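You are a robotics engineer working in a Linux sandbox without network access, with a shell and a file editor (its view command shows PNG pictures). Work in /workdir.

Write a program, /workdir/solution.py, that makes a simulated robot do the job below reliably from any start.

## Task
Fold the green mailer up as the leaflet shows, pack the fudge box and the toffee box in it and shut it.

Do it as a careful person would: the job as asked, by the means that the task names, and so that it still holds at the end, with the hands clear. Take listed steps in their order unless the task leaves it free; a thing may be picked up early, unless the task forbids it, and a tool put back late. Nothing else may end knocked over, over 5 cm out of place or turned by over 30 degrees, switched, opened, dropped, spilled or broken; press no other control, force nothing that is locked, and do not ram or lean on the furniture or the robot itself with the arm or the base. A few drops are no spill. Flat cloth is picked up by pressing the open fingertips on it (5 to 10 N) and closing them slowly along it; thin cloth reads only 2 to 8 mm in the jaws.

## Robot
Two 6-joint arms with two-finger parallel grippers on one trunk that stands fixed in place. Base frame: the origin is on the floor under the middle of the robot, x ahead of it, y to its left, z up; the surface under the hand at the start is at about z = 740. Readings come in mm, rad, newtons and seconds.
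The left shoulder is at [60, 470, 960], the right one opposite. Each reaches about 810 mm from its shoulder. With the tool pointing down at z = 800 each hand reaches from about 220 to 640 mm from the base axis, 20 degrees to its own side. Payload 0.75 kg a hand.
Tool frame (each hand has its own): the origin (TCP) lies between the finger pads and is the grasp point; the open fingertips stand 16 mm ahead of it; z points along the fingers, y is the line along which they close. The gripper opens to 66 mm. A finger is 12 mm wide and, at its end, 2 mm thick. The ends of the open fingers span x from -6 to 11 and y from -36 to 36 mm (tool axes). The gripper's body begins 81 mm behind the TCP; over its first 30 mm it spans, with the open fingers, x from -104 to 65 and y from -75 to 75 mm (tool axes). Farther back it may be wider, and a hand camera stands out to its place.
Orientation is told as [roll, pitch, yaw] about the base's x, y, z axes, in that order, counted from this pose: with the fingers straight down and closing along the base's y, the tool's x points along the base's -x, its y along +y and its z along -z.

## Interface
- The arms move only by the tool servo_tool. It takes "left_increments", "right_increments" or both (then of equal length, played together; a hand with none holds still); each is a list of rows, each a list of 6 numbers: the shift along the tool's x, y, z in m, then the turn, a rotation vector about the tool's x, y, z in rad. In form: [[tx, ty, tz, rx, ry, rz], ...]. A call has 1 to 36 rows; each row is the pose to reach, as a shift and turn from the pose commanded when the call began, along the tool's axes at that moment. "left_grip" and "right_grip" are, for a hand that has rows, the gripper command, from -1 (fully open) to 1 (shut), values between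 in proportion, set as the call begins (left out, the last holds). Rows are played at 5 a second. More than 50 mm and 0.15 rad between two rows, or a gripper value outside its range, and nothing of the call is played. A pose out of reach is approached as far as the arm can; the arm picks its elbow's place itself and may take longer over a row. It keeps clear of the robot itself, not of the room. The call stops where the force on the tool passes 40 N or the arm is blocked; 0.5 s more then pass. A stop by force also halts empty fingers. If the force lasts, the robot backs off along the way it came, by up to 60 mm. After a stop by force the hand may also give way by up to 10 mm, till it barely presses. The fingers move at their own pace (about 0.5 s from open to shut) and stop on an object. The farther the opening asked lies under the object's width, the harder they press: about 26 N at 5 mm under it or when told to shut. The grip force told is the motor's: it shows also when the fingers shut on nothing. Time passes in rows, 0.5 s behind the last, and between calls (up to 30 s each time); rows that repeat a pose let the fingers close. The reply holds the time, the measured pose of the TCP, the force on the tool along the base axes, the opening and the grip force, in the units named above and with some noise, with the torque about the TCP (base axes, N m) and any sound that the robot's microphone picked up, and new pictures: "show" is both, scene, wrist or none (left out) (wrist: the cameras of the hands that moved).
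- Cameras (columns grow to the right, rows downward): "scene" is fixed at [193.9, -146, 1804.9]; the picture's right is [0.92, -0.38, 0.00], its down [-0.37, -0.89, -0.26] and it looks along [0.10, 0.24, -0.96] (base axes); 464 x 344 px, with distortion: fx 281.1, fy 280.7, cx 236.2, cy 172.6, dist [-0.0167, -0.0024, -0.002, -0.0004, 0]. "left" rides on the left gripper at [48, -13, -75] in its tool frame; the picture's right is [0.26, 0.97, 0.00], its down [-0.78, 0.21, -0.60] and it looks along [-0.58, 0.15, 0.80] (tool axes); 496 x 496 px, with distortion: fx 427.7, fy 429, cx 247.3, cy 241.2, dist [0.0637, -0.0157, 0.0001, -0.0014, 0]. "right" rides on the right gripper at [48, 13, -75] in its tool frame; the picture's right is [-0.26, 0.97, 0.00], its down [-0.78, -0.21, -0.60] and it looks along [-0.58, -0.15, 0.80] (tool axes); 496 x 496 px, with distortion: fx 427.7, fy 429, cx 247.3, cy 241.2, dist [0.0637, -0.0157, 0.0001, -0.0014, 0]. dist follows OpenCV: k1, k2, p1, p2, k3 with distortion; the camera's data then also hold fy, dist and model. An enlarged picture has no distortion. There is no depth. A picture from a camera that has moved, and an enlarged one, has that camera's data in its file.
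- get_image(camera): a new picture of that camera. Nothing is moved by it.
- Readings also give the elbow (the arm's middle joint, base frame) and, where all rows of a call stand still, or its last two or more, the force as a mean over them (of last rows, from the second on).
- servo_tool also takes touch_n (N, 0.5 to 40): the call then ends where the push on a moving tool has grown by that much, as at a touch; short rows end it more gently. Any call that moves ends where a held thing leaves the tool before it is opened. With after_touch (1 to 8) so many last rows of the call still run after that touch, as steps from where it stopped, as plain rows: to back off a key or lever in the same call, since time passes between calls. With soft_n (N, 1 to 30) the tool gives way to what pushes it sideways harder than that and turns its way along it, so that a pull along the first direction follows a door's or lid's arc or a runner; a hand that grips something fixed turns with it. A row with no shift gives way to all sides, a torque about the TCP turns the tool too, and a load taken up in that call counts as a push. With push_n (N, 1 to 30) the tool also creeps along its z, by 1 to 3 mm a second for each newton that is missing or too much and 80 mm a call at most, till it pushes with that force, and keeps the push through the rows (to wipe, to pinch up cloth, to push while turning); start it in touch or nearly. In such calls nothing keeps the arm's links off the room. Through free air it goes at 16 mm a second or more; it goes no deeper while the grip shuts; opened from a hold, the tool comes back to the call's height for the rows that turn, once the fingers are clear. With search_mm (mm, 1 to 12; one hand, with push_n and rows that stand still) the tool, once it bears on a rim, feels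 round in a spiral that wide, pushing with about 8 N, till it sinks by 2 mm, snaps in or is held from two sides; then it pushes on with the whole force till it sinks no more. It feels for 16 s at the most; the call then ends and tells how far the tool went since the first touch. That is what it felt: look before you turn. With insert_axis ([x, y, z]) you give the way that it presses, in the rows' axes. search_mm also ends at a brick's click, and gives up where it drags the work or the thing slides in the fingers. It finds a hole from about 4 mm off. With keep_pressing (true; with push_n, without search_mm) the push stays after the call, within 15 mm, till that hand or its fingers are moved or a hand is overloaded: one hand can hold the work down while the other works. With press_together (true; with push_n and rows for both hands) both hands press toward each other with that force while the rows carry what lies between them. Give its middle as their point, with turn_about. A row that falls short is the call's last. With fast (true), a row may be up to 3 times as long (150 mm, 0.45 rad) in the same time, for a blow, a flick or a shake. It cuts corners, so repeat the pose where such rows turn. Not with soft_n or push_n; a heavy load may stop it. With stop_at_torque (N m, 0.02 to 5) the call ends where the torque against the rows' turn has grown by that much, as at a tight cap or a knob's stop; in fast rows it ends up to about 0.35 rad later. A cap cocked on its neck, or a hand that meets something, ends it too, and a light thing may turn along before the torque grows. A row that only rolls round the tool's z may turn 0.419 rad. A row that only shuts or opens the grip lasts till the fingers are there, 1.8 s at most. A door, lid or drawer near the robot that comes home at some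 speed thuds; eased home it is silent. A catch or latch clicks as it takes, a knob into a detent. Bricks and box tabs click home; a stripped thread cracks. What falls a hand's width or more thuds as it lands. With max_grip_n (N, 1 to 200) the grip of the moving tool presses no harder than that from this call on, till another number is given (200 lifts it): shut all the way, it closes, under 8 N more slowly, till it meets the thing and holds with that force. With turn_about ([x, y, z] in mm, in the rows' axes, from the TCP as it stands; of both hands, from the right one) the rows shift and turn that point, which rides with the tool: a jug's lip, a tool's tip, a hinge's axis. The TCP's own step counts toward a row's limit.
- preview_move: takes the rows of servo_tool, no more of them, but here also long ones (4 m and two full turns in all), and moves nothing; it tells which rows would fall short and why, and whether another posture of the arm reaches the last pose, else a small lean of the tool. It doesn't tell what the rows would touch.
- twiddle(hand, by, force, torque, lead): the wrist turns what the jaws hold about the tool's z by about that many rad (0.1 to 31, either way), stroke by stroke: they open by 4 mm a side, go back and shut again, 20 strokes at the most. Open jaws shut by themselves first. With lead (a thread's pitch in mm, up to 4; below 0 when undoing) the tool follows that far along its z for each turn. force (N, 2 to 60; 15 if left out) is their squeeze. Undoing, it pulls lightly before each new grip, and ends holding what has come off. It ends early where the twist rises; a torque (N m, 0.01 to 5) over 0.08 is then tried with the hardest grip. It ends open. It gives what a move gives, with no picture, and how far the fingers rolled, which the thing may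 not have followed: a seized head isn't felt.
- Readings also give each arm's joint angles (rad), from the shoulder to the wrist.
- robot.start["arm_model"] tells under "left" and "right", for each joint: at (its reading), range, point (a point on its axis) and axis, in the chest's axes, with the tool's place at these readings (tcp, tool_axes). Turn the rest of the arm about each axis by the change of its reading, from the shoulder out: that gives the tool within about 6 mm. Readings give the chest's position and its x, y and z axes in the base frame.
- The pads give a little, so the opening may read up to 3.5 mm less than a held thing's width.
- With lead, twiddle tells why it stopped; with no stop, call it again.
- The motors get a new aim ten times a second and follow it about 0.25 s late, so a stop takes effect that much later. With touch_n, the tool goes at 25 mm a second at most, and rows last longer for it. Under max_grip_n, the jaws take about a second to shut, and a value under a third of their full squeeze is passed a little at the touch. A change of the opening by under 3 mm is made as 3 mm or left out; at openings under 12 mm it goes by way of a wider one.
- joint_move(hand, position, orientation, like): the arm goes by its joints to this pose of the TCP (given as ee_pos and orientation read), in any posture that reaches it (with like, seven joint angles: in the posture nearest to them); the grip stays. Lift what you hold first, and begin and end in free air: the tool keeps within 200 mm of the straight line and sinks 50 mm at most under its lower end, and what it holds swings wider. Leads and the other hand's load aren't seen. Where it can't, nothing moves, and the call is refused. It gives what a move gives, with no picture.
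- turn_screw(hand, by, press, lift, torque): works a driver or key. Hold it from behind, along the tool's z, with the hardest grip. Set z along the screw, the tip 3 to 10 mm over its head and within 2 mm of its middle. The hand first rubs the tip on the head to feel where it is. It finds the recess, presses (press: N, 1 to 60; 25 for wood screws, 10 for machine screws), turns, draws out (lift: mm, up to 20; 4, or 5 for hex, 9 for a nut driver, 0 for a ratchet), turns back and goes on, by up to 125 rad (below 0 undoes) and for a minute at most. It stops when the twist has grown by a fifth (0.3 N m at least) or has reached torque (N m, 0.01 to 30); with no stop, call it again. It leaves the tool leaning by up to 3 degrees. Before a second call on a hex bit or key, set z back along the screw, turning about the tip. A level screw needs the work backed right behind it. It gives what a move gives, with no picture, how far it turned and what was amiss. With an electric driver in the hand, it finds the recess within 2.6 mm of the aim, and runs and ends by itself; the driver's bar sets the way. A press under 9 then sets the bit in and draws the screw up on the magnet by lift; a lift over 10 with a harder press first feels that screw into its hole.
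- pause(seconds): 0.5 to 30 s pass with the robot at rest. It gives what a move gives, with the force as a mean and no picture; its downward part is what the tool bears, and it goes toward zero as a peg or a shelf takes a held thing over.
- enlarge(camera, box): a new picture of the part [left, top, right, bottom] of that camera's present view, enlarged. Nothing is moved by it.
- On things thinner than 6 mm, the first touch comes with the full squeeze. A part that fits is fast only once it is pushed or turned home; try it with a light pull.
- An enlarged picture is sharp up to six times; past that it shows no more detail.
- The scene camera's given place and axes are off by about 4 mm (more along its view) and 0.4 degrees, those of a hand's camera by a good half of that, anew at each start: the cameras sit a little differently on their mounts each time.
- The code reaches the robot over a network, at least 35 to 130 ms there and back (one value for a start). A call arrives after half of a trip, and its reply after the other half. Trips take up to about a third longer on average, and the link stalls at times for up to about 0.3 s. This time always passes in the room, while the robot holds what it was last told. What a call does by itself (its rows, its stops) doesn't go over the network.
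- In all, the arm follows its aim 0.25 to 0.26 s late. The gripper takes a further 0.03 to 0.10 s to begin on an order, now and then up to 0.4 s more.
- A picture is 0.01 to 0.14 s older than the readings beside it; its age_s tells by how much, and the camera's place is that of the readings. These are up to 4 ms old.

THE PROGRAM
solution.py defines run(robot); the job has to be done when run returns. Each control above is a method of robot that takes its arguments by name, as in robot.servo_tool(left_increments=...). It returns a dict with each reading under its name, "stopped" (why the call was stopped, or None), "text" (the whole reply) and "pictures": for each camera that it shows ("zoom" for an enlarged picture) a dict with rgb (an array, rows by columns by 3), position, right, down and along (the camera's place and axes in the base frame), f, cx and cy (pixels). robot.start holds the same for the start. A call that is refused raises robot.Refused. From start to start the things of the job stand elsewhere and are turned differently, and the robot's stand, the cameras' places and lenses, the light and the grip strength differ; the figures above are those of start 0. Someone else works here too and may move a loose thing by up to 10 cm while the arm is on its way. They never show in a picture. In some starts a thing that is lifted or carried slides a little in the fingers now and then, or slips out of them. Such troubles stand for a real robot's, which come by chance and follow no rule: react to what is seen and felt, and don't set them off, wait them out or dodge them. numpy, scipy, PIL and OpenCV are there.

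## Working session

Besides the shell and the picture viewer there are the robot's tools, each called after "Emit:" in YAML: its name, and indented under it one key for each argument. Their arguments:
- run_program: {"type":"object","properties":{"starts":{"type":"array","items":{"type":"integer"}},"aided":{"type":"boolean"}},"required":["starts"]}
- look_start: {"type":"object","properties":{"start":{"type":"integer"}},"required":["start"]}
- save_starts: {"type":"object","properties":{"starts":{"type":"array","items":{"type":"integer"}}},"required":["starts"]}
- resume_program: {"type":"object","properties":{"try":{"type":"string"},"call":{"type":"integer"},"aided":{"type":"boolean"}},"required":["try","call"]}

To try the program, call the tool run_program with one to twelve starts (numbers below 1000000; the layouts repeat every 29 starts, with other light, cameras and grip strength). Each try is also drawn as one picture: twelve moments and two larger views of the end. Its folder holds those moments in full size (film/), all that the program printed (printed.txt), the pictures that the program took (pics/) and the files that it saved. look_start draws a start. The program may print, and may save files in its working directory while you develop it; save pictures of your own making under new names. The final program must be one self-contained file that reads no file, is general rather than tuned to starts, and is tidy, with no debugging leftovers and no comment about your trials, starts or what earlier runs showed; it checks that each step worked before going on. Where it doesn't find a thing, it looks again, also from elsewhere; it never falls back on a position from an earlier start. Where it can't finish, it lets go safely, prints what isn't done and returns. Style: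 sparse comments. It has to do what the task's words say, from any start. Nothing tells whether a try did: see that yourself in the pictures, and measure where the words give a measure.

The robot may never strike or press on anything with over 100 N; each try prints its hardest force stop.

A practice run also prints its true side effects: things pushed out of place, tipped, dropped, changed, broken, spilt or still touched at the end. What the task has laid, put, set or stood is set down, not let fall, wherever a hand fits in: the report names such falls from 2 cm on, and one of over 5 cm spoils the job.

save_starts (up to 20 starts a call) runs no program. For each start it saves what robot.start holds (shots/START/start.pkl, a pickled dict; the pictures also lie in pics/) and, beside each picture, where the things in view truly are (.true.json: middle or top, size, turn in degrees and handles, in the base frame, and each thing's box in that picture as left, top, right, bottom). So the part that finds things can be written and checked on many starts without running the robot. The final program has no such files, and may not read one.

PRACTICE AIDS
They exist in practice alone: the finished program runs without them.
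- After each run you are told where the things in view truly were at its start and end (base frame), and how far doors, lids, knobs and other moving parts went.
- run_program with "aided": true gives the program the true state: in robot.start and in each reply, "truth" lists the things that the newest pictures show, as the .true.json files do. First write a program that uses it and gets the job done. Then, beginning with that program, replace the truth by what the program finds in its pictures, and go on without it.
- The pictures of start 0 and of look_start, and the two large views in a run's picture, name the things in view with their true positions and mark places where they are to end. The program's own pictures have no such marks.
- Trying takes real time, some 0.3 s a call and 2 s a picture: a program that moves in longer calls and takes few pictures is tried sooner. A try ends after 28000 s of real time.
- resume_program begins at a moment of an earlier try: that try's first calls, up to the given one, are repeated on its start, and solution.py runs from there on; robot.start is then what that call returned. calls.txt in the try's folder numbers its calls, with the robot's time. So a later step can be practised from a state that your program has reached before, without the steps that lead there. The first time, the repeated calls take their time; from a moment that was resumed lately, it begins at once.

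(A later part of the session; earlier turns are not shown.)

```bash
cd /workdir && cat src/a_geom.py src/b_arm.py
```

```text
"""Folds a roll-end mailer, packs two sweets boxes in it and shuts it.

Lengths are in mm and angles in degrees, except for joint angles (rad). The mailer's frame has its
origin under the middle of the base, u (x) toward the lid and v (y) to the left.
"""
import re
from contextlib import suppress

import cv2
import numpy as np
from scipy.spatial import cKDTree
from scipy.spatial.transform import Rotation

TABLE = 740.0
DOWN = np.diag([-1.0, 1.0, -1.0])
inv = np.linalg.inv
norm = np.linalg.norm


def sin(a):
    return np.sin(np.radians(a))


def cos(a):
    return np.cos(np.radians(a))


def rot(vector):
    return cv2.Rodrigues(np.asarray(vector, float))[0]


def rotvec(R):
    return Rotation.from_matrix(R).as_rotvec()


def rx(a):
    return rot([np.radians(a), 0, 0])


def ry(a):
    return rot([0, np.radians(a), 0])


def rz(a):
    return rot([0, 0, np.radians(a)])


def pose(p, R=np.eye(3)):
    T = np.eye(4)
    T[:3, :3], T[:3, 3] = R, p
    return T


def apply(T, points):
    return np.asarray(points, float) @ T[:3, :3].T + T[:3, 3]


def blend(A, B, s):
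    return pose(A[:3, 3] * (1 - s) + B[:3, 3] * s, A[:3, :3] @ rot(rotvec(A[:3, :3].T @ B[:3, :3]) * s))


def wrap(a, period=360):
    return (a + period / 2) % period - period / 2


def yaw_of(T):
    return np.degrees(np.arctan2(T[1, 0], T[0, 0]))


def on_table(x, y, yaw):
    return pose([x, y, TABLE], rz(yaw))


UPPER_ARM, FOREARM, HAND, ELBOW_BEND = 305.9, 300.0, 199.7, 0.196
STIFFNESS = np.array([137.0, 270.0, 270.0, 100.0, 120.0, 50.0])
JOINT_RANGE = np.array([[-3.03, -1.79, 0.1, -3.03, -1.8, -3.03], [3.03, 1.2, 3.08, 3.03, 2.18, 3.03]])
TIP = np.array([1.5, 0.0, 16.0])
OPEN = 66.0


def at(p, R, point=TIP):
    """The tool pose that puts a point of the tool at p."""
    return pose(np.asarray(p, float) - R @ point, R)


class Arm:
    """One arm's kinematics, with its calibration and the state of its joints' friction."""

    def __init__(self, name, reply):
        self.name = name
        self.side = 1 if name == "left" else -1
        self.shoulder = np.array([60.0, 470.0 * self.side, 960.0])
        self.offsets = np.zeros(6)
        self.mount, self.gains = np.eye(4), np.ones(3, np.float32)
        self.trend = np.zeros(6)
        self.grip = -1.0
        self.read(reply)
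        self.command = self.reading
        self.goal = self.pose

    def read(self, reply):
        by_joints = self.fk(np.delete(reply[self.name + "_joint angles"], 2))
        told = Rotation.from_euler("xyz", reply[self.name + "_orientation"]).as_matrix() @ DOWN
        self.reading = pose(reply[self.name + "_ee_pos"], blend(by_joints, pose([0, 0, 0], told), 0.4)[:3, :3])
        self.joints = self.ik(self.reading)
        self.gap = reply[self.name + "_finger_gap"]
        self.force = np.array(reply[self.name + "_force"])

    @property
    def pose(self):
        return self.fk(self.joints + self.offsets)

    @property
    def tip(self):
        return apply(self.pose, TIP)

    def links(self, q):
        waist = rot([0, 0, -self.side * q[0]])
        elbow = self.shoulder + waist @ rot([0, q[1] + ELBOW_BEND, 0]) @ [0, 0, UPPER_ARM]
        fore = waist @ rot([0, q[1] + q[2], 0])
        R = fore @ rot([0, 0, -self.side * q[3]]) @ rot([0, q[4], 0]) @ rot([0, 0, -self.side * q[5]])
        return elbow, elbow + fore[:, 2] * FOREARM, R

    def fk(self, q):
        _, wrist, R = self.links(q)
        return pose(wrist + R[:, 2] * HAND, R)

    def ik(self, T):
        w = T[:3, 3] - T[:3, 2] * HAND - self.shoulder
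        waist = np.arctan2(w[1], w[0])
        bend = np.arccos(np.clip((w @ w - UPPER_ARM**2 - FOREARM**2) / (2 * UPPER_ARM * FOREARM), -1, 0.97))
        lean = np.arctan2(np.hypot(w[0], w[1]), w[2]) - np.arctan2(
            FOREARM * np.sin(bend), UPPER_ARM + FOREARM * np.cos(bend))
        W = (rot([0, 0, waist]) @ rot([0, lean + bend, 0])).T @ T[:3, :3]
        s = -self.side
        return np.array([s * waist, lean - ELBOW_BEND, bend + ELBOW_BEND, s * np.arctan2(W[1, 2], W[0, 2]),
                         np.arccos(np.clip(W[2, 2], -1, 1)), s * np.arctan2(W[2, 1], -W[2, 0])])

    def lead(self, q):
        """How far the command has to lie ahead of each joint, against sag and friction."""
        elbow, wrist, R = self.links(q)
        outward = rot([0, 0, -self.side * q[0]])[:, 0]
        weighted = 0.9 * elbow + 1.5 * wrist + 0.9 * (wrist + R @ [-10, 0, 75]) - 3.3 * self.shoulder
        load = 9.81e-3 * weighted @ outward
        sag = np.array([0, -0.83 + 0.105 * load, -0.05, 0, 0.1, 0])
        play = np.array([0.16, 0.3 + 0.065 * load, 0.42, 0.2, 0.25, 0.2])
        return np.radians(play * self.trend - sag)

    def command_for(self, target):
        q = self.ik(target) - self.offsets
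        change = wrap(np.degrees(q - self.expected))
        self.trend = np.where(np.abs(change) > 0.05, np.sign(change), self.trend)
        self.expected = np.where(np.abs(change) > 0.05, q, self.expected)
        return self.fk(np.clip(q + self.lead(q), *JOINT_RANGE))

    def lose_track(self):
        """Takes the command to be the one under which the free arm would rest where it is."""
        self.command, self.goal = self.fk(self.joints + self.lead(self.joints)), self.pose

    def lag(self):
        return norm(self.tip - apply(self.goal, TIP))

    def bearing(self, T, force):
        """The goal at which fingertips that are stopped at pose T exert this force."""
        q, tip = self.ik(T), apply(T, TIP)
        torques = np.array([(apply(self.fk(q + d), TIP) - tip) @ force for d in 1e-3 * np.eye(6)])
        return self.fk(q + torques / STIFFNESS)


def divided(starts, ends, mm, degrees, least=1):
    """Even rows from {arm: pose} to {arm: pose}."""
    ways = [inv(starts[a]) @ ends[a] for a in ends]
    n = max(max(norm(T[:3, 3]) / mm, np.degrees(norm(rotvec(T[:3, :3]))) / degrees, least, 1) for T in ways)
    n = int(np.ceil(n - 1e-6))
    return [{a: blend(starts[a], ends[a], (i + 1) / n) for a in ends} for i in range(n)]


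class Setback(Exception):
    """Something did not go as planned."""


class Motion:
    """Moves the hands along true poses in the base frame."""

    def __init__(self, robot):
        self.robot = robot
        self.reply = robot.start
        self.clicks = 0
        self.left, self.right = self.arms = Arm("left", robot.start), Arm("right", robot.start)

    def other(self, arm):
        return self.right if arm is self.left else self.left

    def take(self, reply):
        self.reply = reply
        self.clicks += sum(line.count("click") for line in reply["text"].splitlines() if "heard" in line)
        for arm in self.arms:
            arm.read(reply)
        return reply

    def wait(self, seconds):
        self.take(self.robot.pause(seconds=seconds))

    def move(self, paths, step=30, turn=7, rest=0, gap=None, **options):
        """Plays {arm: list of poses} at so many mm and degrees a row, with the fingers set to gap."""
        for arm in paths:
            arm.expected = arm.joints
            if gap is not None:
                arm.grip = 1 - 2 * min(gap, OPEN) / OPEN
        goals, rows = {a: a.goal for a in paths}, []
        for i in range(max(map(len, paths.values()))):
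            ends = {a: p[min(i, len(p) - 1)] for a, p in paths.items()}
            swing = max(np.abs(wrap(np.degrees(a.ik(ends[a]) - a.ik(goals[a])))).max() for a in paths)
            rows += [{a: a.command_for(T) for a, T in row.items()}
                     for row in divided(goals, ends, step, turn, int(np.ceil(swing / 10)))]
            goals = ends
        self.play(rows + rows[-1:] * rest, options)
        for arm in paths:
            arm.goal = goals[arm]

    def play(self, rows, options):
        starts = [{a: a.command for a in rows[0]}] + rows
        rows = [row for a, b in zip(starts, rows) for row in divided(a, b, 49, 8.5)]
        for first in range(0, len(rows), 36):
            chunk, arguments = rows[first:first + 36], dict(options)
            for arm in chunk[0]:
                steps = [inv(arm.command) @ row[arm] for row in chunk]
                arguments[arm.name + "_increments"] = [[*(T[:3, 3] / 1000), *rotvec(T[:3, :3])] for T in steps]
                arguments[arm.name + "_grip"] = arm.grip
            stopped = self.take(self.robot.servo_tool(**arguments))["stopped"]
            if stopped:
                return self.recover(stopped, rows[first:], options)
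            short = re.search(r"out of reach.*?row (\d+)", self.reply["text"])
            for arm in chunk[0]:
                arm.command = chunk[int(short[1]) - 1 if short else -1][arm]
            if short:
                for arm in chunk[0]:
                    arm.goal = arm.pose
                    if f"{arm.name} hand out of reach" in self.reply["text"]:
                        arm.lose_track()
                raise Setback("a hand cannot reach its place")

    def recover(self, stopped, rows, options):
        """A stop makes both arms go slack. Card that merely springs off a finger is no reason to give up."""
        commands = {arm: arm.command for arm in self.arms}
        for arm in self.arms:
            arm.command = arm.reading
        row = re.search(r"row (\d+)", stopped)
        if "left the tool" in stopped and row and all(arm.gap > 0.8 for arm in rows[0] if arm.name + " hand" in stopped):
            return self.play([{**commands, **r} for r in rows[min(int(row[1]), len(rows)) - 1:]], options)
        for arm in self.arms:
            arm.goal = arm.pose
        raise Setback(stopped)

    def travel(self, paths, **options):
        """Like move, but evenly in the joints, so that no wrist is wound past its limit."""
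        dense = {}
        for arm, path in paths.items():
            q, dense[arm] = arm.ik(arm.goal), []
            for end in map(arm.ik, path):
                n = int(np.max(np.abs(end - q) / [0.07, 0.07, 0.07, 0.13, 0.13, 0.13])) + 1
                dense[arm] += [arm.fk(q + (end - q) * (i + 1) / n) for i in range(n)]
                q = end
        self.move(dense, step=45, turn=8, **options)

    def settle(self, arm):
        """Brings a hand that stands in free air onto its goal."""
        for _ in range(2):
            if arm.lag() > 2:
                self.move({arm: [arm.goal]}, rest=1)

    def fingers(self, arm, gap, **options):
        self.move({arm: [arm.goal]}, gap=gap, rest=3, **options)
```

```bash
cd /workdir && cat src/c_model.py src/d_see.py
```

```text
BOXES = {"toffee": (105.0, 48.0, 20.0), "fudge": (120.0, 52.0, 22.0)}
CARD = 2.6
FRONT_U, BACK_U, LID_U, TUCK_U = -66.5, 66.5, 135.6, 265.1
EAR_V, OUTER_V, TOP_V, INNER_V, WING_V = 105.0, 108.3, 177.4, 184.2, 96.8


def mirrored(half):
    return half + [(u, -v) for u, v in half[::-1] if v]


def make_panels():
    """name: (parent, a point of the crease, its axis, outline), all in the flat blank."""
    panels = {
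        "base": (None, None, None, mirrored([(BACK_U, OUTER_V), (FRONT_U, OUTER_V)])),
        "front": ("base", (FRONT_U, 0), (0, 1), mirrored(
            [(FRONT_U, 105.3), (-135.3, 105.3), (-135.3, 11), (-127.5, 7.8), (-124.3, 0)])),
        "back": ("base", (BACK_U, 0), (0, -1), mirrored([(LID_U, 105.3), (BACK_U, 105.3)])),
        "lid": ("back", (LID_U, 0), (0, -1), mirrored([(TUCK_U, 97.5), (LID_U, 97.5)])),
        "tuck": ("lid", (TUCK_U, 0), (0, -1), mirrored(
            [(327.3, 72), (325.8, 79.7), (321.4, 86.1), (315, 90.5), (307.3, 92), (TUCK_U, 92)])),
    }
    ear = [(133, EAR_V), (130.6, 142), (117.2, 166.9), (73.2, 166.9), (69.6, 163.4), (69.6, EAR_V)]
    for s, side in ((1, "left"), (-1, "right")):
        for name, parent, v, outline in (
                ("front ear", "front", EAR_V, [(-u, v) for u, v in ear]),
                ("back ear", "back", EAR_V, ear),
                ("outer", "base", OUTER_V, [(67.8, OUTER_V), (67.8, TOP_V), (-67.8, TOP_V), (-67.8, OUTER_V)]),
                ("top", side + " outer", TOP_V, [(63.7, TOP_V), (63.4, INNER_V), (-63.4, INNER_V), (-63.7, TOP_V)]),
                ("inner", side + " top", INNER_V, [
                    (63.4, INNER_V), (60.7, 250.5), (47, 250.5), (45, 253.3), (25, 253.3), (23, 250.5), (-23, 250.5),
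                    (-25, 253.3), (-45, 253.3), (-47, 250.5), (-60.7, 250.5), (-63.4, INNER_V)]),
                ("wing", "lid", WING_V, [
                    (257.9, WING_V), (236.9, 156.4), (192.5, 156.4), (177.8, 147), (163.6, 136.4), (153, 126.7),
                    (144.5, 116.6), (139.4, 106.7), (137.4, WING_V)])):
            panels[f"{side} {name}"] = (parent, (0, s * v), (s, 0), [(u, s * w) for u, w in outline])
    return panels


PANELS = make_panels()


def unfold(angles):
    """Where each panel is carried by the given crease angles, in the mailer's frame."""
    frames = {}
    for name, (parent, point, axis, _) in PANELS.items():
        if parent is None:
            frames[name] = np.eye(4)
        else:
            R, p = rot(np.radians(angles.get(name, 0.0)) * np.array([*axis, 0])), np.array([*point, CARD / 2])
            frames[name] = frames[parent] @ pose(p - R @ p, R)
    return frames


SLOT = np.array([(21.4, 99.4), (48.4, 99.4), (48.4, 103.6), (21.4, 103.6)])
SLOTS = [SLOT * (a, b) for a in (1, -1) for b in (1, -1)]
CORNERS = [np.c_[outline, np.full(len(outline), CARD)] for *_, outline in PANELS.values()]
CHART_ORIGIN = np.array([-140, -260])
WOOD = np.array([1.14, 1.0, 0.79])
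SLACK = [1.2, 1.2, 1.2, 0.3, 0.3, 0.3]
RANGES = {"front": (0, 110), "back": (0, 110), "lid": (-48, 95), "tuck": (-8, 110), "ear": (-20, 130),
          "outer": (0, 100), "top": (0, 95), "inner": (0, 115), "wing": (-12, 110)}


def make_chart():
    """A map of the flat blank that tells, for each mm, the panel's number."""
    chart = np.full((520, 475), -1, np.int16)
    for i, loop in [(i, c[:, :2]) for i, c in enumerate(CORNERS)] + [(-1, slot) for slot in SLOTS]:
        cv2.fillPoly(chart, [np.int32((loop - CHART_ORIGIN) * 16)], i, shift=4)
    return chart


def make_rim():
    """Points along all outlines, as the panel's number, the place and the outward direction."""
    rows = []
    for i, loop, sense in [(i, c[:, :2], 1) for i, c in enumerate(CORNERS)] + [(0, slot, -1) for slot in SLOTS]:
        sense *= np.sign(cv2.contourArea(np.float32(loop), True))
        for a, b in zip(loop, np.roll(loop, -1, 0)):
            n, (du, dv) = int(norm(b - a) / 4) + 1, sense * (b - a) / norm(b - a)
            rows += [(i, *(a + (b - a) * (k + 0.5) / n), dv, -du, 0) for k in range(n)]
    rows = np.array(rows)
    return rows[:, 0].astype(int), rows[:, 1:3], rows[:, 3:]


CHART = make_chart()
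RIM_PANEL, RIM_POINT, RIM_OUTWARD = make_rim()


def placed(frame, angles):
    return frame @ np.array(list(unfold(angles).values()))


def surprise(change):
    """How much evidence it takes to believe in such a change."""
    return 25 * change**2 / (change**2 + 100)


def each(T, points):
    return np.einsum("nij,nj->ni", T[:, :3, :3], points) + T[:, :3, 3]


def nudge(v):
    return pose(v[:3], rot(np.radians(v[3:6])))


def pick_at(image, xy):
    x, y = np.rint(xy).astype(int).T
    return image[y.clip(0, image.shape[0] - 1), x.clip(0, image.shape[1] - 1)]


def disc(radius):
    return cv2.getStructuringElement(cv2.MORPH_ELLIPSE, (2 * radius + 1, 2 * radius + 1))


class View:
    """A picture without distortion or colour cast, and its camera."""

    def __init__(self, picture, gains=1, shrink=1):
        fx, fy = picture["f"], picture.get("fy", picture["f"])
        K = np.array([[fx, 0, picture["cx"]], [0, fy, picture["cy"]], [0, 0, 1]])
        self.rgb, self.focal, self.centre = picture["rgb"], K.diagonal()[:2] / shrink, (K[:2, 2] + 0.5) / shrink - 0.5
        if "dist" in picture:
            grid = cv2.initUndistortRectifyMap(K, np.array(picture["dist"]), None, K, self.rgb.shape[1::-1], cv2.CV_32F)
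            self.rgb = cv2.remap(self.rgb, *grid, cv2.INTER_LINEAR, borderMode=cv2.BORDER_REPLICATE)
        self.rgb = cv2.resize(np.float32(self.rgb), None, fx=1 / shrink, fy=1 / shrink, interpolation=cv2.INTER_AREA)
        self.rgb *= gains
        self.size = np.array(self.rgb.shape[1::-1])
        axes = Rotation.from_matrix(np.stack([picture["right"], picture["down"], picture["along"]], 1))
        self.place = pose(picture["position"], axes.as_matrix())

    def pixels(self, points):
        return points[:, :2] / np.maximum(points[:, 2:], 1) * self.focal + self.centre

    def project(self, points):
        return self.pixels(apply(inv(self.place), points))

    def shows(self, xy):
        return np.all((xy > 2) & (xy < self.size - 3), axis=1)

    def from_above(self, image, plane, half, mm):
        """Resamples an image onto a square around the origin of a plane. Rows run along its y."""
        K = np.array([[self.focal[0], 0, self.centre[0]], [0, self.focal[1], self.centre[1]], [0, 0, 1]])
        H = K @ (inv(self.place) @ plane)[:3, [0, 1, 3]] @ [[mm, 0, -half], [0, mm, -half], [0, 0, 1]]
        size = int(2 * half / mm) + 1
        return cv2.warpPerspective(image, H, (size, size), flags=cv2.INTER_LINEAR | cv2.WARP_INVERSE_MAP)

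    def mark(self):
        """Finds the green card and its edges. Dark parts may hide card and tell nothing."""
        red, green, blue = cv2.split(cv2.GaussianBlur(self.rgb, (0, 0), 0.9))
        total = red + green + blue + 20
        hue = (green - red) / total
        card = (hue > 0.075) & (green - blue > 0.025 * total)
        clear = (hue < 0.02) & ((total > 440) | (total > 180) & (red - blue > 0.07 * total))
        hidden = cv2.dilate(cv2.morphologyEx(np.uint8(~card & ~clear), cv2.MORPH_OPEN, disc(3)), disc(2))
        self.card = np.float32(card) - clear
        slopes = [cv2.Sobel(red - green, -1, *axis) for axis in ((1, 0), (0, 1))]
        y, x = np.nonzero(cv2.Canny(*np.int16(slopes), 16, 28, L2gradient=True) * (1 - hidden))
        xy, outward = np.c_[x, y], np.c_[slopes[0][y, x], slopes[1][y, x]]
        outward /= norm(outward, axis=1)[:, None]
        inside, outside = xy - 2.5 * outward, xy + 1.5 * outward
        contrast = pick_at(total, outside) / pick_at(total, inside)
        ends = (pick_at(hue, inside) - pick_at(hue, outside) > 0.07) | (contrast < 0.55)
        amid = cv2.morphologyEx(np.uint8(card), cv2.MORPH_CLOSE, disc(9))
        printed = (contrast > 1.15) & (pick_at(hue, outside) > -0.015) & (pick_at(amid, outside) > 0)
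        keep = pick_at(card, inside) & ends & ~printed & self.shows(xy)
        self.edges, self.outward = xy[keep][::2], outward[keep][::2]
        card[y[keep], x[keep]] = False
        self.in_clear, self.in_card = (cv2.distanceTransform(np.uint8(m), cv2.DIST_L2, 3) for m in (clear, card))
        return self

    def rim(self, panels):
        """Where this camera sees green end. panels are their poses relative to it."""
        eyes = inv(panels)[:, :3, 3]
        faces = CARD * (eyes[:, 2] > CARD / 2)
        local = np.c_[RIM_POINT, faces[RIM_PANEL]]
        points = each(panels[RIM_PANEL], local)
        i = np.flatnonzero(self.shows(self.pixels(points)) & (points[:, 2] > 20))
        beyond = each(panels[RIM_PANEL[i]], local[i] + 1.6 * RIM_OUTWARD[i])
        rays = beyond @ panels[:, :3, :3]
        way = (faces - eyes[:, 2])[:, None] / (rays[..., 2] + 1e-9)
        hits = pick_at(CHART, (eyes[:, None, :2] + way[..., None] * rays[..., :2] - CHART_ORIGIN).reshape(-1, 2))
        hits = (hits.reshape(way.shape) == np.arange(len(panels))[:, None]) & (way > 0)
        free = ~np.any(hits & (way < 1 + 5 / norm(beyond, axis=1)), axis=0)
        cut_shows = np.sum((eyes[RIM_PANEL[i]] - local[i]) * RIM_OUTWARD[i], axis=1) > 0.25 * norm(beyond, axis=1)
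        behind = hits.any(axis=0)
        near, far = i[free], i[free & cut_shows & behind]
        i, sense = np.r_[near, far], np.r_[np.ones(len(near)), -np.ones(len(far))]
        plain = np.r_[~behind[free], np.ones(len(far), bool)]
        index = RIM_PANEL[i]
        local = np.c_[RIM_POINT[i], CARD / 2 + sense * (faces[index] - CARD / 2)]
        points = each(panels[index], local)
        along = each(panels[index], local + np.cross([0, 0, 1], RIM_OUTWARD[i])) - points
        outward = np.cross(points, along)[:, :2] * (local[:, 2:] - CARD / 2)
        return index, local, points, outward / norm(outward, axis=1)[:, None], plain

    def match(self, panels, reach):
        """Pairs each edge in the picture with the nearest like part of the outlines."""
        index, local, points, outward, plain = self.rim(panels)
        xy, per_mm = self.pixels(points), self.focal[0] / points[:, 2]
        off, on = (np.clip((pick_at(m, xy) - 1) / per_mm / 2 - 0.75, 0, 1) for m in (self.in_clear, self.in_card))
        self.astray = np.sum(1.5 * off + 0.7 * on * plain)
        if not len(index) or not len(self.edges):
            return index[:0], local[:0], outward[:0], outward[:0]
        weight = 1.5 * reach * np.median(per_mm)
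        far, j = cKDTree(np.c_[xy, weight * outward]).query(np.c_[self.edges, weight * self.outward])
        good = far < (reach + 1.5) * per_mm[j]
        return index[j[good]], local[j[good]], (self.edges[good] - self.centre) / self.focal, outward[j[good]]

    def agreement(self, panels):
        return np.sum(1 / (1 + (misses(panels, self.match(panels, 8)) / 2.5)**2)) - self.astray


def white_balance(views):
    """The gains that give the table top its known colour."""
    table = np.array([(x, y, TABLE) for x in range(200, 600, 5) for y in range(-500, 500, 5)])
    colours = np.vstack([pick_at(v.rgb, xy[v.shows(xy)]) for v in views for xy in [v.project(table)]])
    wood = np.median(colours[colours[:, 0] >= np.percentile(colours[:, 0], 80)], axis=0)
    return np.float32(WOOD * wood[1] / wood)


def misses(panels, pairs):
    index, local, rays, outward = pairs
    points = each(panels[index], local)
    return np.sum((points[:, :2] - rays * points[:, 2:]) * outward, axis=1)


def fit(views, layout, spread, reaches):
    """Finds the unknowns, of the given spread, with which layout() lays the panels onto the views' edges."""
    z, n = np.zeros(len(spread)), len(spread)
    for reach in reaches:
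        pairs = [view.match(panels, reach) for view, panels in zip(views, layout(z * spread))]
        r, *moved = [np.concatenate(list(map(misses, layout((z + d) * spread), pairs)))
                     for d in 0.01 * np.eye(n + 1, n, -1)]
        J, step = 100 * (np.array(moved) - r), np.zeros(n)
        for _ in range(4):
            weighted = J / (1 + (2.5 * (r + step @ J) / reach)**2)**2 / (1.5 + 0.3 * reach)**2
            step = -np.linalg.solve(weighted @ J.T + np.eye(n), weighted @ r + z)
        z += step
    return z * spread


def search(view, frame, angles, reach, turns):
    """Slides and turns the mailer's shadow on the table until it covers the green."""
    mm, half = 4, 400
    floor = pose(frame[:3, 3])
    green = view.from_above(view.card, floor, half + reach, mm)
    eye = view.place[:3, 3] - floor[:3, 3]
    shifts = np.arange(-reach, reach + 1, mm)
    best = -np.inf, frame
    for turn in turns:
        turned = frame @ pose([0, 0, 0], rz(turn))
        shadow = np.zeros((2 * half // mm + 1,) * 2, np.float32)
        for T, corners in zip(placed(inv(floor) @ turned, angles), CORNERS):
            p = apply(T, corners) - eye
            cv2.fillPoly(shadow, [np.int32((eye[:2] - p[:, :2] * eye[2] / p[:, 2:] + half) * 16 / mm)], 1, shift=4)
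        scores = cv2.matchTemplate(green, shadow, cv2.TM_CCORR) - 0.4 * np.hypot(*np.meshgrid(shifts, shifts))
        _, score, _, (i, j) = cv2.minMaxLoc(scores - abs(turn))
        if score > best[0]:
            best = score, pose([shifts[i], shifts[j], 0]) @ turned
    return best[1]


def find_label(name, view, centre, reach):
    """Seeks a sweets box near a point by the thin frame on its top. Tells how much of that shows, and where."""
    length, width, height = BOXES[name]
    shade = np.log(cv2.GaussianBlur(view.rgb[..., 1], (0, 0), 0.5) + 6) * (-1 if name == "fudge" else 1)
    image = np.dstack([shade, view.rgb])

    def match(turn):
        flat = view.from_above(image, pose(np.add(centre, [0, 0, height]), rz(turn)), reach + 60, 1)
        shade, (red, green, blue) = flat[..., 0], cv2.split(cv2.blur(flat[..., 1:], (7, 7)))
        reddish = red > 1.3 * green
        paper = reddish if name == "fudge" else ~reddish & (red > 0.93 * green) & (red > 1.06 * blue)
        score = 0
        for axis, span, run in ((0, 0.781 * width, 0.913 * length), (1, 0.913 * length, 0.781 * width)):
            depth = np.minimum(np.roll(shade, 3, axis), np.roll(shade, -3, axis)) - shade
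            ink = cv2.dilate(np.tanh(np.maximum(8 * depth - 0.3, 0)) * paper, disc(1))
            line, half = cv2.blur(ink, (int(run / 2) * 2 - 1, 1)[::1 - 2 * axis]), round(span / 2)
            score += (np.roll(line, half, axis) + np.roll(line, half - round(span), axis)) * (0.3, 0.2)[axis]
        _, score, _, (x, y) = cv2.minMaxLoc(cv2.GaussianBlur(score, (0, 0), 0.7)[60:-60, 60:-60])
        return score, turn, x - reach, y - reach

    rough = max(map(match, range(0, 180, 3)))[1]
    score, turn, x, y = max(map(match, rough + np.arange(-2, 2.1, 0.5)))
    return score, pose(centre, rz(turn)) @ pose([x, y, 0])


class Sight(Motion):
    """Keeps track of where the mailer is and how far each crease is bent."""

    def __init__(self, robot):
        super().__init__(robot)
        self.holding, self.calibrated = {}, False
        self.angles = {name: 0.0 for name in list(PANELS)[1:]}
        self.frame = on_table(300, 0, 0)
        self.scene, self.scene_mount = View(robot.start["pictures"]["scene"]), np.eye(4)
        self.scene_gains = white_balance([self.scene])

    def scene_view(self, angles, margin):
        corners = np.vstack(list(map(apply, placed(self.frame, angles), CORNERS)))
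        xy = self.scene.project(corners)
        margin *= self.scene.focal[0] / norm(corners.mean(axis=0) - self.scene.place[:3, 3])
        box = np.r_[np.maximum(xy.min(axis=0) - margin, 0), np.minimum(xy.max(axis=0) + margin, self.scene.size)]
        picture = self.robot.enlarge(camera="scene", box=[int(x) for x in box])["pictures"]["zoom"]
        view = View(picture, self.scene_gains)
        view.place = view.place @ self.scene_mount
        return view.mark()

    def hand_view(self, arm, shrink=2):
        view = View(self.robot.get_image(camera=arm.name)["pictures"][arm.name], arm.gains, shrink)
        view.arm, view.joints, view.in_hand = arm, arm.joints, inv(arm.reading) @ view.place
        view.place = arm.pose @ view.in_hand @ arm.mount
        return view

    def look(self, expected={}):
        """Updates the mailer's place and the creases that are expected to have changed. Returns the scene view."""
        for _ in range(3):
            before = self.frame
            views = [self.scene_view({**self.angles, **expected}, 50)]
            views += [self.hand_view(arm).mark() for arm in self.arms if self.calibrated and arm not in self.holding]
            self.track(views, expected)
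            if norm(self.frame[:3, 3] - before[:3, 3]) < 25:
                break
        return views[0]

    def find_mailer(self):
        """Seeks the flat blank all over the table."""
        whole = View(self.robot.get_image(camera="scene")["pictures"]["scene"], self.scene_gains).mark()
        self.frame = search(whole, on_table(300, 0, 0), self.angles, 280, range(-180, 180, 4))
        view = self.look()
        if view.agreement(inv(view.place) @ placed(self.frame, self.angles)) < 0.25 * len(view.edges) + 10:
            raise Setback("the mailer is not in sight")

    def refine(self, views, frame, angles, loose, reaches):
        """Fits the mailer's place and the bent creases. Hand cameras get some slack of their own."""
        names = [name for name in angles if name in loose or angles[name]]
        spread = np.r_[5, 5, 2, [8 if name in loose else 1.2 for name in names], np.tile(SLACK, len(views) - 1)]

        def unpack(z):
            return frame @ pose([*z[:2], 0], rz(z[2])), {**angles, **{n: angles[n] + d for n, d in zip(names, z[3:])}}

        def places(z):
            return [views[0].place] + [v.place @ nudge(d) for v, d in zip(views[1:], z[3 + len(names):].reshape(-1, 6))]

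        z = fit(views, lambda z: inv(np.array(places(z)))[:, None] @ placed(*unpack(z)), spread, reaches)
        score = sum(view.agreement(inv(place) @ placed(*unpack(z))) for view, place in zip(views, places(z)))
        return score, *unpack(z)

    def scan(self, views, frame, angles, name, guess):
        """The angle of one crease that agrees best with the views."""
        def score(a):
            panels = placed(frame, {**angles, name: a})
            return sum(v.agreement(inv(v.place) @ panels) for v in views) - surprise(a - guess)

        return max([guess, angles[name], *range(*RANGES[name.split()[-1]], 4)], key=score)

    def track(self, views, expected):
        def merit(found):
            score, frame, angles = found
            moved = norm(frame[:3, 3] - self.frame[:3, 3])
            return score - 1.5 * surprise(moved / 2) - sum(surprise(angles[name] - a) for name, a in expected.items())

        guesses = [{**self.angles, **expected}] + [dict(self.angles)] * bool(expected)
        _, frame, angles = max((self.refine(views, frame, angles, expected, (10, 6)) for angles in guesses for frame in (
            self.frame, search(views[0], self.frame, angles, 120, range(-24, 25, 4)))), key=merit)
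        trials = [dict(guesses[0])]
        for angles in guesses if expected else ():
            for name in [*expected] * min(len(expected), 2):
                angles[name] = self.scan(views, frame, angles, name, expected[name])
            trials.append(angles)
        _, self.frame, self.angles = max((self.refine(views, frame, a, expected, (6, 4, 3)) for a in trials), key=merit)

    def adjust(self, scene_view, hand_views):
        """Finds the arms' joint errors and the cameras' true places from views of the flat blank."""
        def unpack(z):
            errors = {arm: (np.radians(e[:6]), nudge(e[6:])) for arm, e in zip(self.arms, z[9:].reshape(2, 12))}
            return self.frame @ pose([*z[:2], 0], rz(z[2])), nudge(z[3:9]), errors

        def layout(z):
            frame, scene_mount, errors = unpack(z)
            places = [scene_view.place @ inv(self.scene_mount) @ scene_mount]
            places += [v.arm.fk(v.joints + errors[v.arm][0]) @ v.in_hand @ errors[v.arm][1] for v in hand_views]
            return inv(np.array(places))[:, None] @ placed(frame, self.angles)

        spread = np.r_[15, 15, 3, 3, 3, 5, 0.3, 0.3, 0.3, [1, 1, 1, 2, 2, 4, 1.5, 1.5, 1.5, 0.2, 0.2, 0.2] * 2]
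        z = fit([scene_view, *hand_views], layout, spread, (30, 30, 20, 12, 8, 5, 3, 3))
        shares = [v.agreement(panels) / (len(v.edges) + 1) for v, panels in zip(hand_views, layout(z)[1:])]
        if np.median(shares) < 0.5:
            raise Setback("the hands' cameras do not agree on the blank")
        self.frame, self.scene_mount, errors = unpack(z)
        self.calibrated = True
        for arm in self.arms:
            goal = arm.ik(arm.goal) - arm.offsets
            arm.offsets, arm.mount = errors[arm]
            arm.goal = arm.fk(goal + arm.offsets)
```

```bash
cd /workdir && cat src/e_hands.py src/h_run.py
```

```text
MIRROR = np.diag([1.0, -1.0, 1.0, 1.0])
ASIDE = np.array([360.0, 250.0, TABLE + 145])
FLAT_PLACE, WORK_PLACE, NEAR_PLACE = on_table(288, 0, 0), on_table(402, 0, 0), on_table(383, 6, 2)
SIDEWAYS = rx(-90) @ DOWN
VIEWPOINTS = [pose(p, R @ DOWN) for p, R in (
    ([0, 150, 110], rz(0)), ([90, 200, 90], rz(50)), ([20, 170, 100], rx(-40)), ([120, 140, 120], rz(-60) @ rx(-10)),
    ([-20, 190, 100], rz(15) @ rx(-35) @ ry(20)), ([160, 130, 130], ry(-15)))]


def hand(yaw, tilt=0, toward=90):
    """A hand that is turned by yaw and whose wrist leans by tilt toward a bearing."""
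    return rz(toward) @ ry(tilt) @ rz(yaw - toward) @ DOWN


def finger(gap, which=1):
    return TIP + [0, which * gap / 2, 0]


def behind(T, mm):
    return T @ pose([0, 0, -mm])


def above(T, mm):
    return pose([0, 0, mm]) @ T


def between(x, xs, keys):
    return [np.interp(x, xs, column) for column in zip(*keys)]


def mirror(arm, T):
    return T if arm.side > 0 else MIRROR @ T @ MIRROR


def crease(name, side="left"):
    name = name.replace("_", " ")
    return name if name in PANELS else f"{side} {name}"


def creases(side="left", **angles):
    return {crease(name, side): a for name, a in angles.items()}


def panel(name, **angles):
    return unfold(creases(**angles))[crease(name)]


def sprung_back(folded, held=False):
    """About where a crease comes to rest after it was folded so far."""
    return max(0, (0.64 if held else 0.55) * (folded - 10))


class Flap:
    """A flap that a fingertip takes up by its cut edge."""

    def __init__(self, names, edge, outward, lean=np.eye(3), easing=(20, 50)):
        self.creases, self.lean, self.easing = names, lean, easing
        self.edge, self.outward = np.array([*edge, 0.0]), np.array([*outward, 0.0])
        self.bearing = np.degrees(np.arctan2(outward[1], outward[0]))

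    def frame(self, a):
        return panel(self.creases[-1], **{name: a / len(self.creases) for name in self.creases})

    def height(self, a):
        return apply(self.frame(a), self.edge)[2]

    def touch(self, a, below=0, off=0, up=0, tilt=8):
        F, tilt = self.frame(a), np.interp(a, [70, 146], [tilt, 26])
        radial = F[:3, :3] @ self.outward
        p = apply(F, self.edge) + radial * off - below * (radial if a > 90 else np.array([0, 0, 1]))
        p[2] = max(p[2], 0) + up
        return at(p, self.lean @ hand(self.bearing - 90, tilt, self.bearing), finger(OPEN))

    def force(self, a, inward, along):
        R = self.frame(a)[:3, :3]
        return R[:, 2] * along - R @ self.outward * inward


class Hands(Sight):
    """Moves in the mailer's frame. Poses are those of the left hand; the right one takes their mirror image."""

    def own(self, arm, T):
        return self.frame @ mirror(arm, T)

    def angle(self, arm, name):
        return self.angles[crease(name, arm.name)]

    def check(self, arm, **expected):
        self.look(creases(arm.name, **expected))

    def go(self, arm, *poses, **options):
        self.move({arm: [self.own(arm, T) for T in poses]}, **options)

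    def swing(self, arm, *poses, **options):
        self.travel({arm: [self.own(arm, T) for T in poses]}, **options)

    def reach(self, arm, *poses, **options):
        """Goes to the poses by way of the arm's own side, where there is room to turn."""
        poses = [self.own(arm, T) for T in poses]
        out = ASIDE * [1, arm.side, 1]
        self.travel({arm: [at(out, arm.goal[:3, :3]), at(out, poses[0][:3, :3])] + poses}, **options)

    def pushing(self, arm, T, force):
        force = self.frame[:3, :3] @ (np.array(force) * [1, arm.side, 1])
        return mirror(arm, inv(self.frame) @ arm.bearing(self.own(arm, T), force))

    def pinch(self, arm, what):
        self.fingers(arm, 0)
        if arm.gap < 0.8:
            raise Setback(f"missed the {what}")

    def make_sure_unmoved(self, mm=12):
        before = self.frame
        scene_view = self.look()
        if norm(self.frame[:3, 3] - before[:3, 3]) > mm or abs(yaw_of(inv(before) @ self.frame)) > mm / 2:
            raise Setback("the mailer was moved")
        return scene_view

    def calibrate(self):
        """Shows the flat blank to both hands' cameras, from several sides."""
        self.calibrated = False
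        self.find_mailer()
        centre, views = on_table(*np.clip(self.frame[:2, 3], [285, -50], [310, 50]), 0), []
        for T in VIEWPOINTS:
            self.move({a: [centre @ mirror(a, T)] for a in self.arms}, step=40, turn=8, rest=1, gap=OPEN)
            views += map(self.hand_view, self.arms)
        for arm, own in zip(self.arms, (views[::2], views[1::2])):
            correction = white_balance(own)
            arm.gains = arm.gains * correction
            for view in own:
                view.rgb *= correction
                view.mark()
        self.adjust(self.make_sure_unmoved(5), views)

    def press_down(self, spots, force):
        """Sets shut fingertips on {arm: pose} and leans on them."""
        self.move({a: [self.own(a, behind(T, 22)), self.own(a, above(T, 6))] for a, T in spots.items()}, gap=0)
        self.move({a: [self.own(a, above(T, -1.5))] for a, T in spots.items()}, step=4, rest=1)
        for _ in range(4):
            heights = {a: a.tip[2] for a in spots}
            self.move({a: [a.bearing(a.pose, [0, 0, -force])] for a in spots}, rest=1)
            if all(a.tip[2] > z - 1.5 for a, z in heights.items()):
                break
        self.holding.update(spots)

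    def hold(self, arm, spot, force=16):
        """Holds the mailer down with this hand, unless it does so there already."""
        if np.array_equal(self.holding.get(arm), spot):
            return
        over = behind(spot, (105 - spot[2, 3]) / -spot[2, 2])
        nearby = arm in self.holding and abs(arm.ik(self.own(arm, over))[5] - arm.joints[5]) < 1
        self.lift_off(arm)
        if nearby:
            self.swing(arm, over)
        else:
            self.reach(arm, over, gap=0)
        self.make_sure_unmoved()
        self.press_down({arm: spot}, force)

    def lift_off(self, *arms):
        arms = [arm for arm in arms if self.holding.pop(arm, None) is not None]
        if arms:
            self.move({a: [a.pose, above(a.pose, 8)] for a in arms}, step=8)
            self.move({a: [behind(a.goal, (TABLE + 125 - a.goal[2, 3]) / -a.goal[2, 2])] for a in arms})

    def stand_aside(self, *arms):
        self.lift_off(*arms)
        view = at(ASIDE, hand(-95, 15))
        self.travel({a: [at(ASIDE * [1, a.side, 1], a.goal[:3, :3]), mirror(a, view)] for a in arms})
        for arm in arms:
            if arm.lag() > 5:
                arm.lose_track()

    def let_go(self):
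        """Frees both hands from wherever they are."""
        holding, self.holding = self.holding, {}
        for arm in sorted(self.arms, key=lambda a: a in holding):
            for back in (15, 45):
                with suppress(Setback):
                    self.move({arm: [arm.pose]}, gap=0 if arm in holding else arm.gap + 14, rest=2, max_grip_n=200)
                    self.move({arm: [behind(arm.pose, back)]}, step=10)
            with suppress(Setback):
                self.move({arm: [above(arm.goal, max(0, TABLE + 150 - arm.goal[2, 3]))]}, step=20)
        with suppress(Setback):
            self.stand_aside(*self.arms)

    def take_up(self, arm, flap, least):
        """Bends a flap that lies on the table until it stands by so many degrees."""
        def standing():
            return sum(self.angle(arm, name) for name in flap.creases)

        for attempt in range(5):
            if standing() < least:
                self.lift_edge(arm, flap, max(0, standing()), 12 + 2 * attempt)
                self.check(arm, **{name: 18 / len(flap.creases) for name in flap.creases})
        if standing() < least:
            raise Setback(f"the {flap.creases[-1]} flap stays flat")

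    def lift_edge(self, arm, flap, start, margin, upto=70):
        """Slides a fingertip along the table until the flap's edge stops it, and lifts that by friction."""
        def touch(off=0, up=0):
            return flap.touch(start, 99, off, up, 5)

        def felt():
            return apply(mirror(arm, inv(self.frame) @ arm.pose), finger(OPEN)) - apply(touch(), finger(OPEN))

        def lifting(a):
            force = flap.force(a, np.interp(a, flap.easing, [9, 3.5]), min(2, (a - start) / 6))
            return self.pushing(arm, pose(edge) @ flap.touch(a, flap.height(start), 0, 0, 5), force)

        self.go(arm, touch(margin + 4, 20 + flap.height(start)), touch(margin, 8), gap=OPEN)
        self.go(arm, touch(margin), self.pushing(arm, touch(margin, -2), [0, 0, -2]), step=4, rest=1)
        table = felt()[2]
        self.go(arm, *[self.pushing(arm, touch(off, table - 1), -2.5 * flap.outward - [0, 0, 3])
                       for off in np.linspace(margin - 2, -3, 6)], step=4, rest=1)
        edge = felt()
        for _ in range(3):
            self.go(arm, self.pushing(arm, pose(edge) @ touch(0, -0.5), -8 * flap.outward - [0, 0, 2]), rest=1)
            last, edge = edge, felt()
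            if (last - edge) @ flap.outward < 1.2:
                break
        self.go(arm, *map(lifting, start + np.arange(0, 10, 3)), step=4)
        self.go(arm, *map(lifting, np.linspace(start + 14, upto, 9)), step=7)
        self.go(arm, pose(flap.outward * 12) @ flap.touch(upto), flap.touch(sprung_back(upto), 0, 25, 25), step=15)

    def pry(self, arm, flap, start, upto, along, wait=0):
        """Folds a flap that stands off the table further over, with a finger under its edge."""
        def push(a):
            drive = along * min(1, (a - start) / 12) * (1 + max(0, a - 60) / 90)
            return self.pushing(arm, flap.touch(a, 8), flap.force(a, np.interp(a, [110, 150], [4, 0]), drive))

        self.go(arm, flap.touch(start, 8, 14, 20), flap.touch(start, 8, 9, 7), gap=OPEN)
        self.go(arm, flap.touch(start, 8, 6), flap.touch(start, 8, -0.5), step=3)
        self.go(arm, *map(push, np.linspace(start + 10, upto, int((upto - start) / 8))), step=7)
        if wait:
            self.wait(wait)
        way_back = [flap.touch(a, 8) for a in np.arange(upto - 12, 70, -15)] if upto > 100 else []
        last = 68 if way_back else upto
        self.go(arm, *way_back, pose(flap.outward * 12) @ flap.touch(last, 8),
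                pose(flap.outward * 10) @ flap.touch(min(last, sprung_back(upto, wait)), 0, 15, 25), step=15)


class Job(Packing):
    def lay_out(self):
        self.stand_aside(*self.arms)
        self.look()
        self.slide_to(FLAT_PLACE)
        self.calibrate()

    def steps(self):
        """Each step, and a guess at how its creases stand if it breaks off."""
        left, right = self.arms
        side = {"outer": 48, "top": 55, "inner": 55}
        return [
            ("finding the mailer", self.calibrate, {}),
            ("clearing the table", self.clear_table, {}),
            ("laying out the blank", self.lay_out, {}),
            ("the back wall", self.back_wall, creases(back=40, lid=0, wing=15, front=5)),
            ("the front wall", self.front_wall, creases(front=40, back=85)),
            ("the left back ear", lambda: self.back_ear(left), creases(back_ear=40, back=82)),
            ("the left front ear", lambda: self.front_ear(left), creases(front_ear=40, front=85)),
            ("the right back ear", lambda: self.back_ear(right), creases("right", back_ear=40, back=80)),
            ("the right front ear", lambda: self.front_ear(right), creases("right", front_ear=40, front=85)),
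            ("setting the back wall upright", self.right_back_wall, creases("right", back=80, back_ear=85)),
            ("the right side wall", lambda: self.side_wall(right), creases("right", **side)),
            ("leaning the lid back", self.lid_back, creases(back=87, lid=-10)),
            ("the left side wall", lambda: self.side_wall(left), creases(**side)),
            ("the tuck flap", self.tuck, creases(lid=-22, tuck=40)),
            ("the left wing", lambda: self.wing(left), creases(lid=-20, wing=50)),
            ("the right wing", lambda: self.wing(right), creases("right", lid=-20, wing=50)),
            ("packing the fudge box", lambda: self.pack("fudge", self.set_at_back), creases(lid=-20)),
            ("packing the toffee box", lambda: self.pack("toffee", self.set_at_front), creases(lid=-20)),
            ("shutting the lid", self.shut, creases(lid=40, tuck=80)),
        ]

    def attempt(self, name, step, guess):
        for _ in range(4):
            try:
                self.keep_in_place()
                step()
                return True
            except (Setback, self.robot.Refused) as trouble:
                print(f"Setback in {name}: {trouble}")
                self.let_go()
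                self.look(guess)
        return False


def run(robot):
    job = Job(robot)
    steps = job.steps()
    for i, step in enumerate(steps):
        if not job.attempt(*step):
            print("Not done:", ", ".join(name for name, *_ in steps[i:]))
            return
    print("The mailer is folded, packed and shut.")
```

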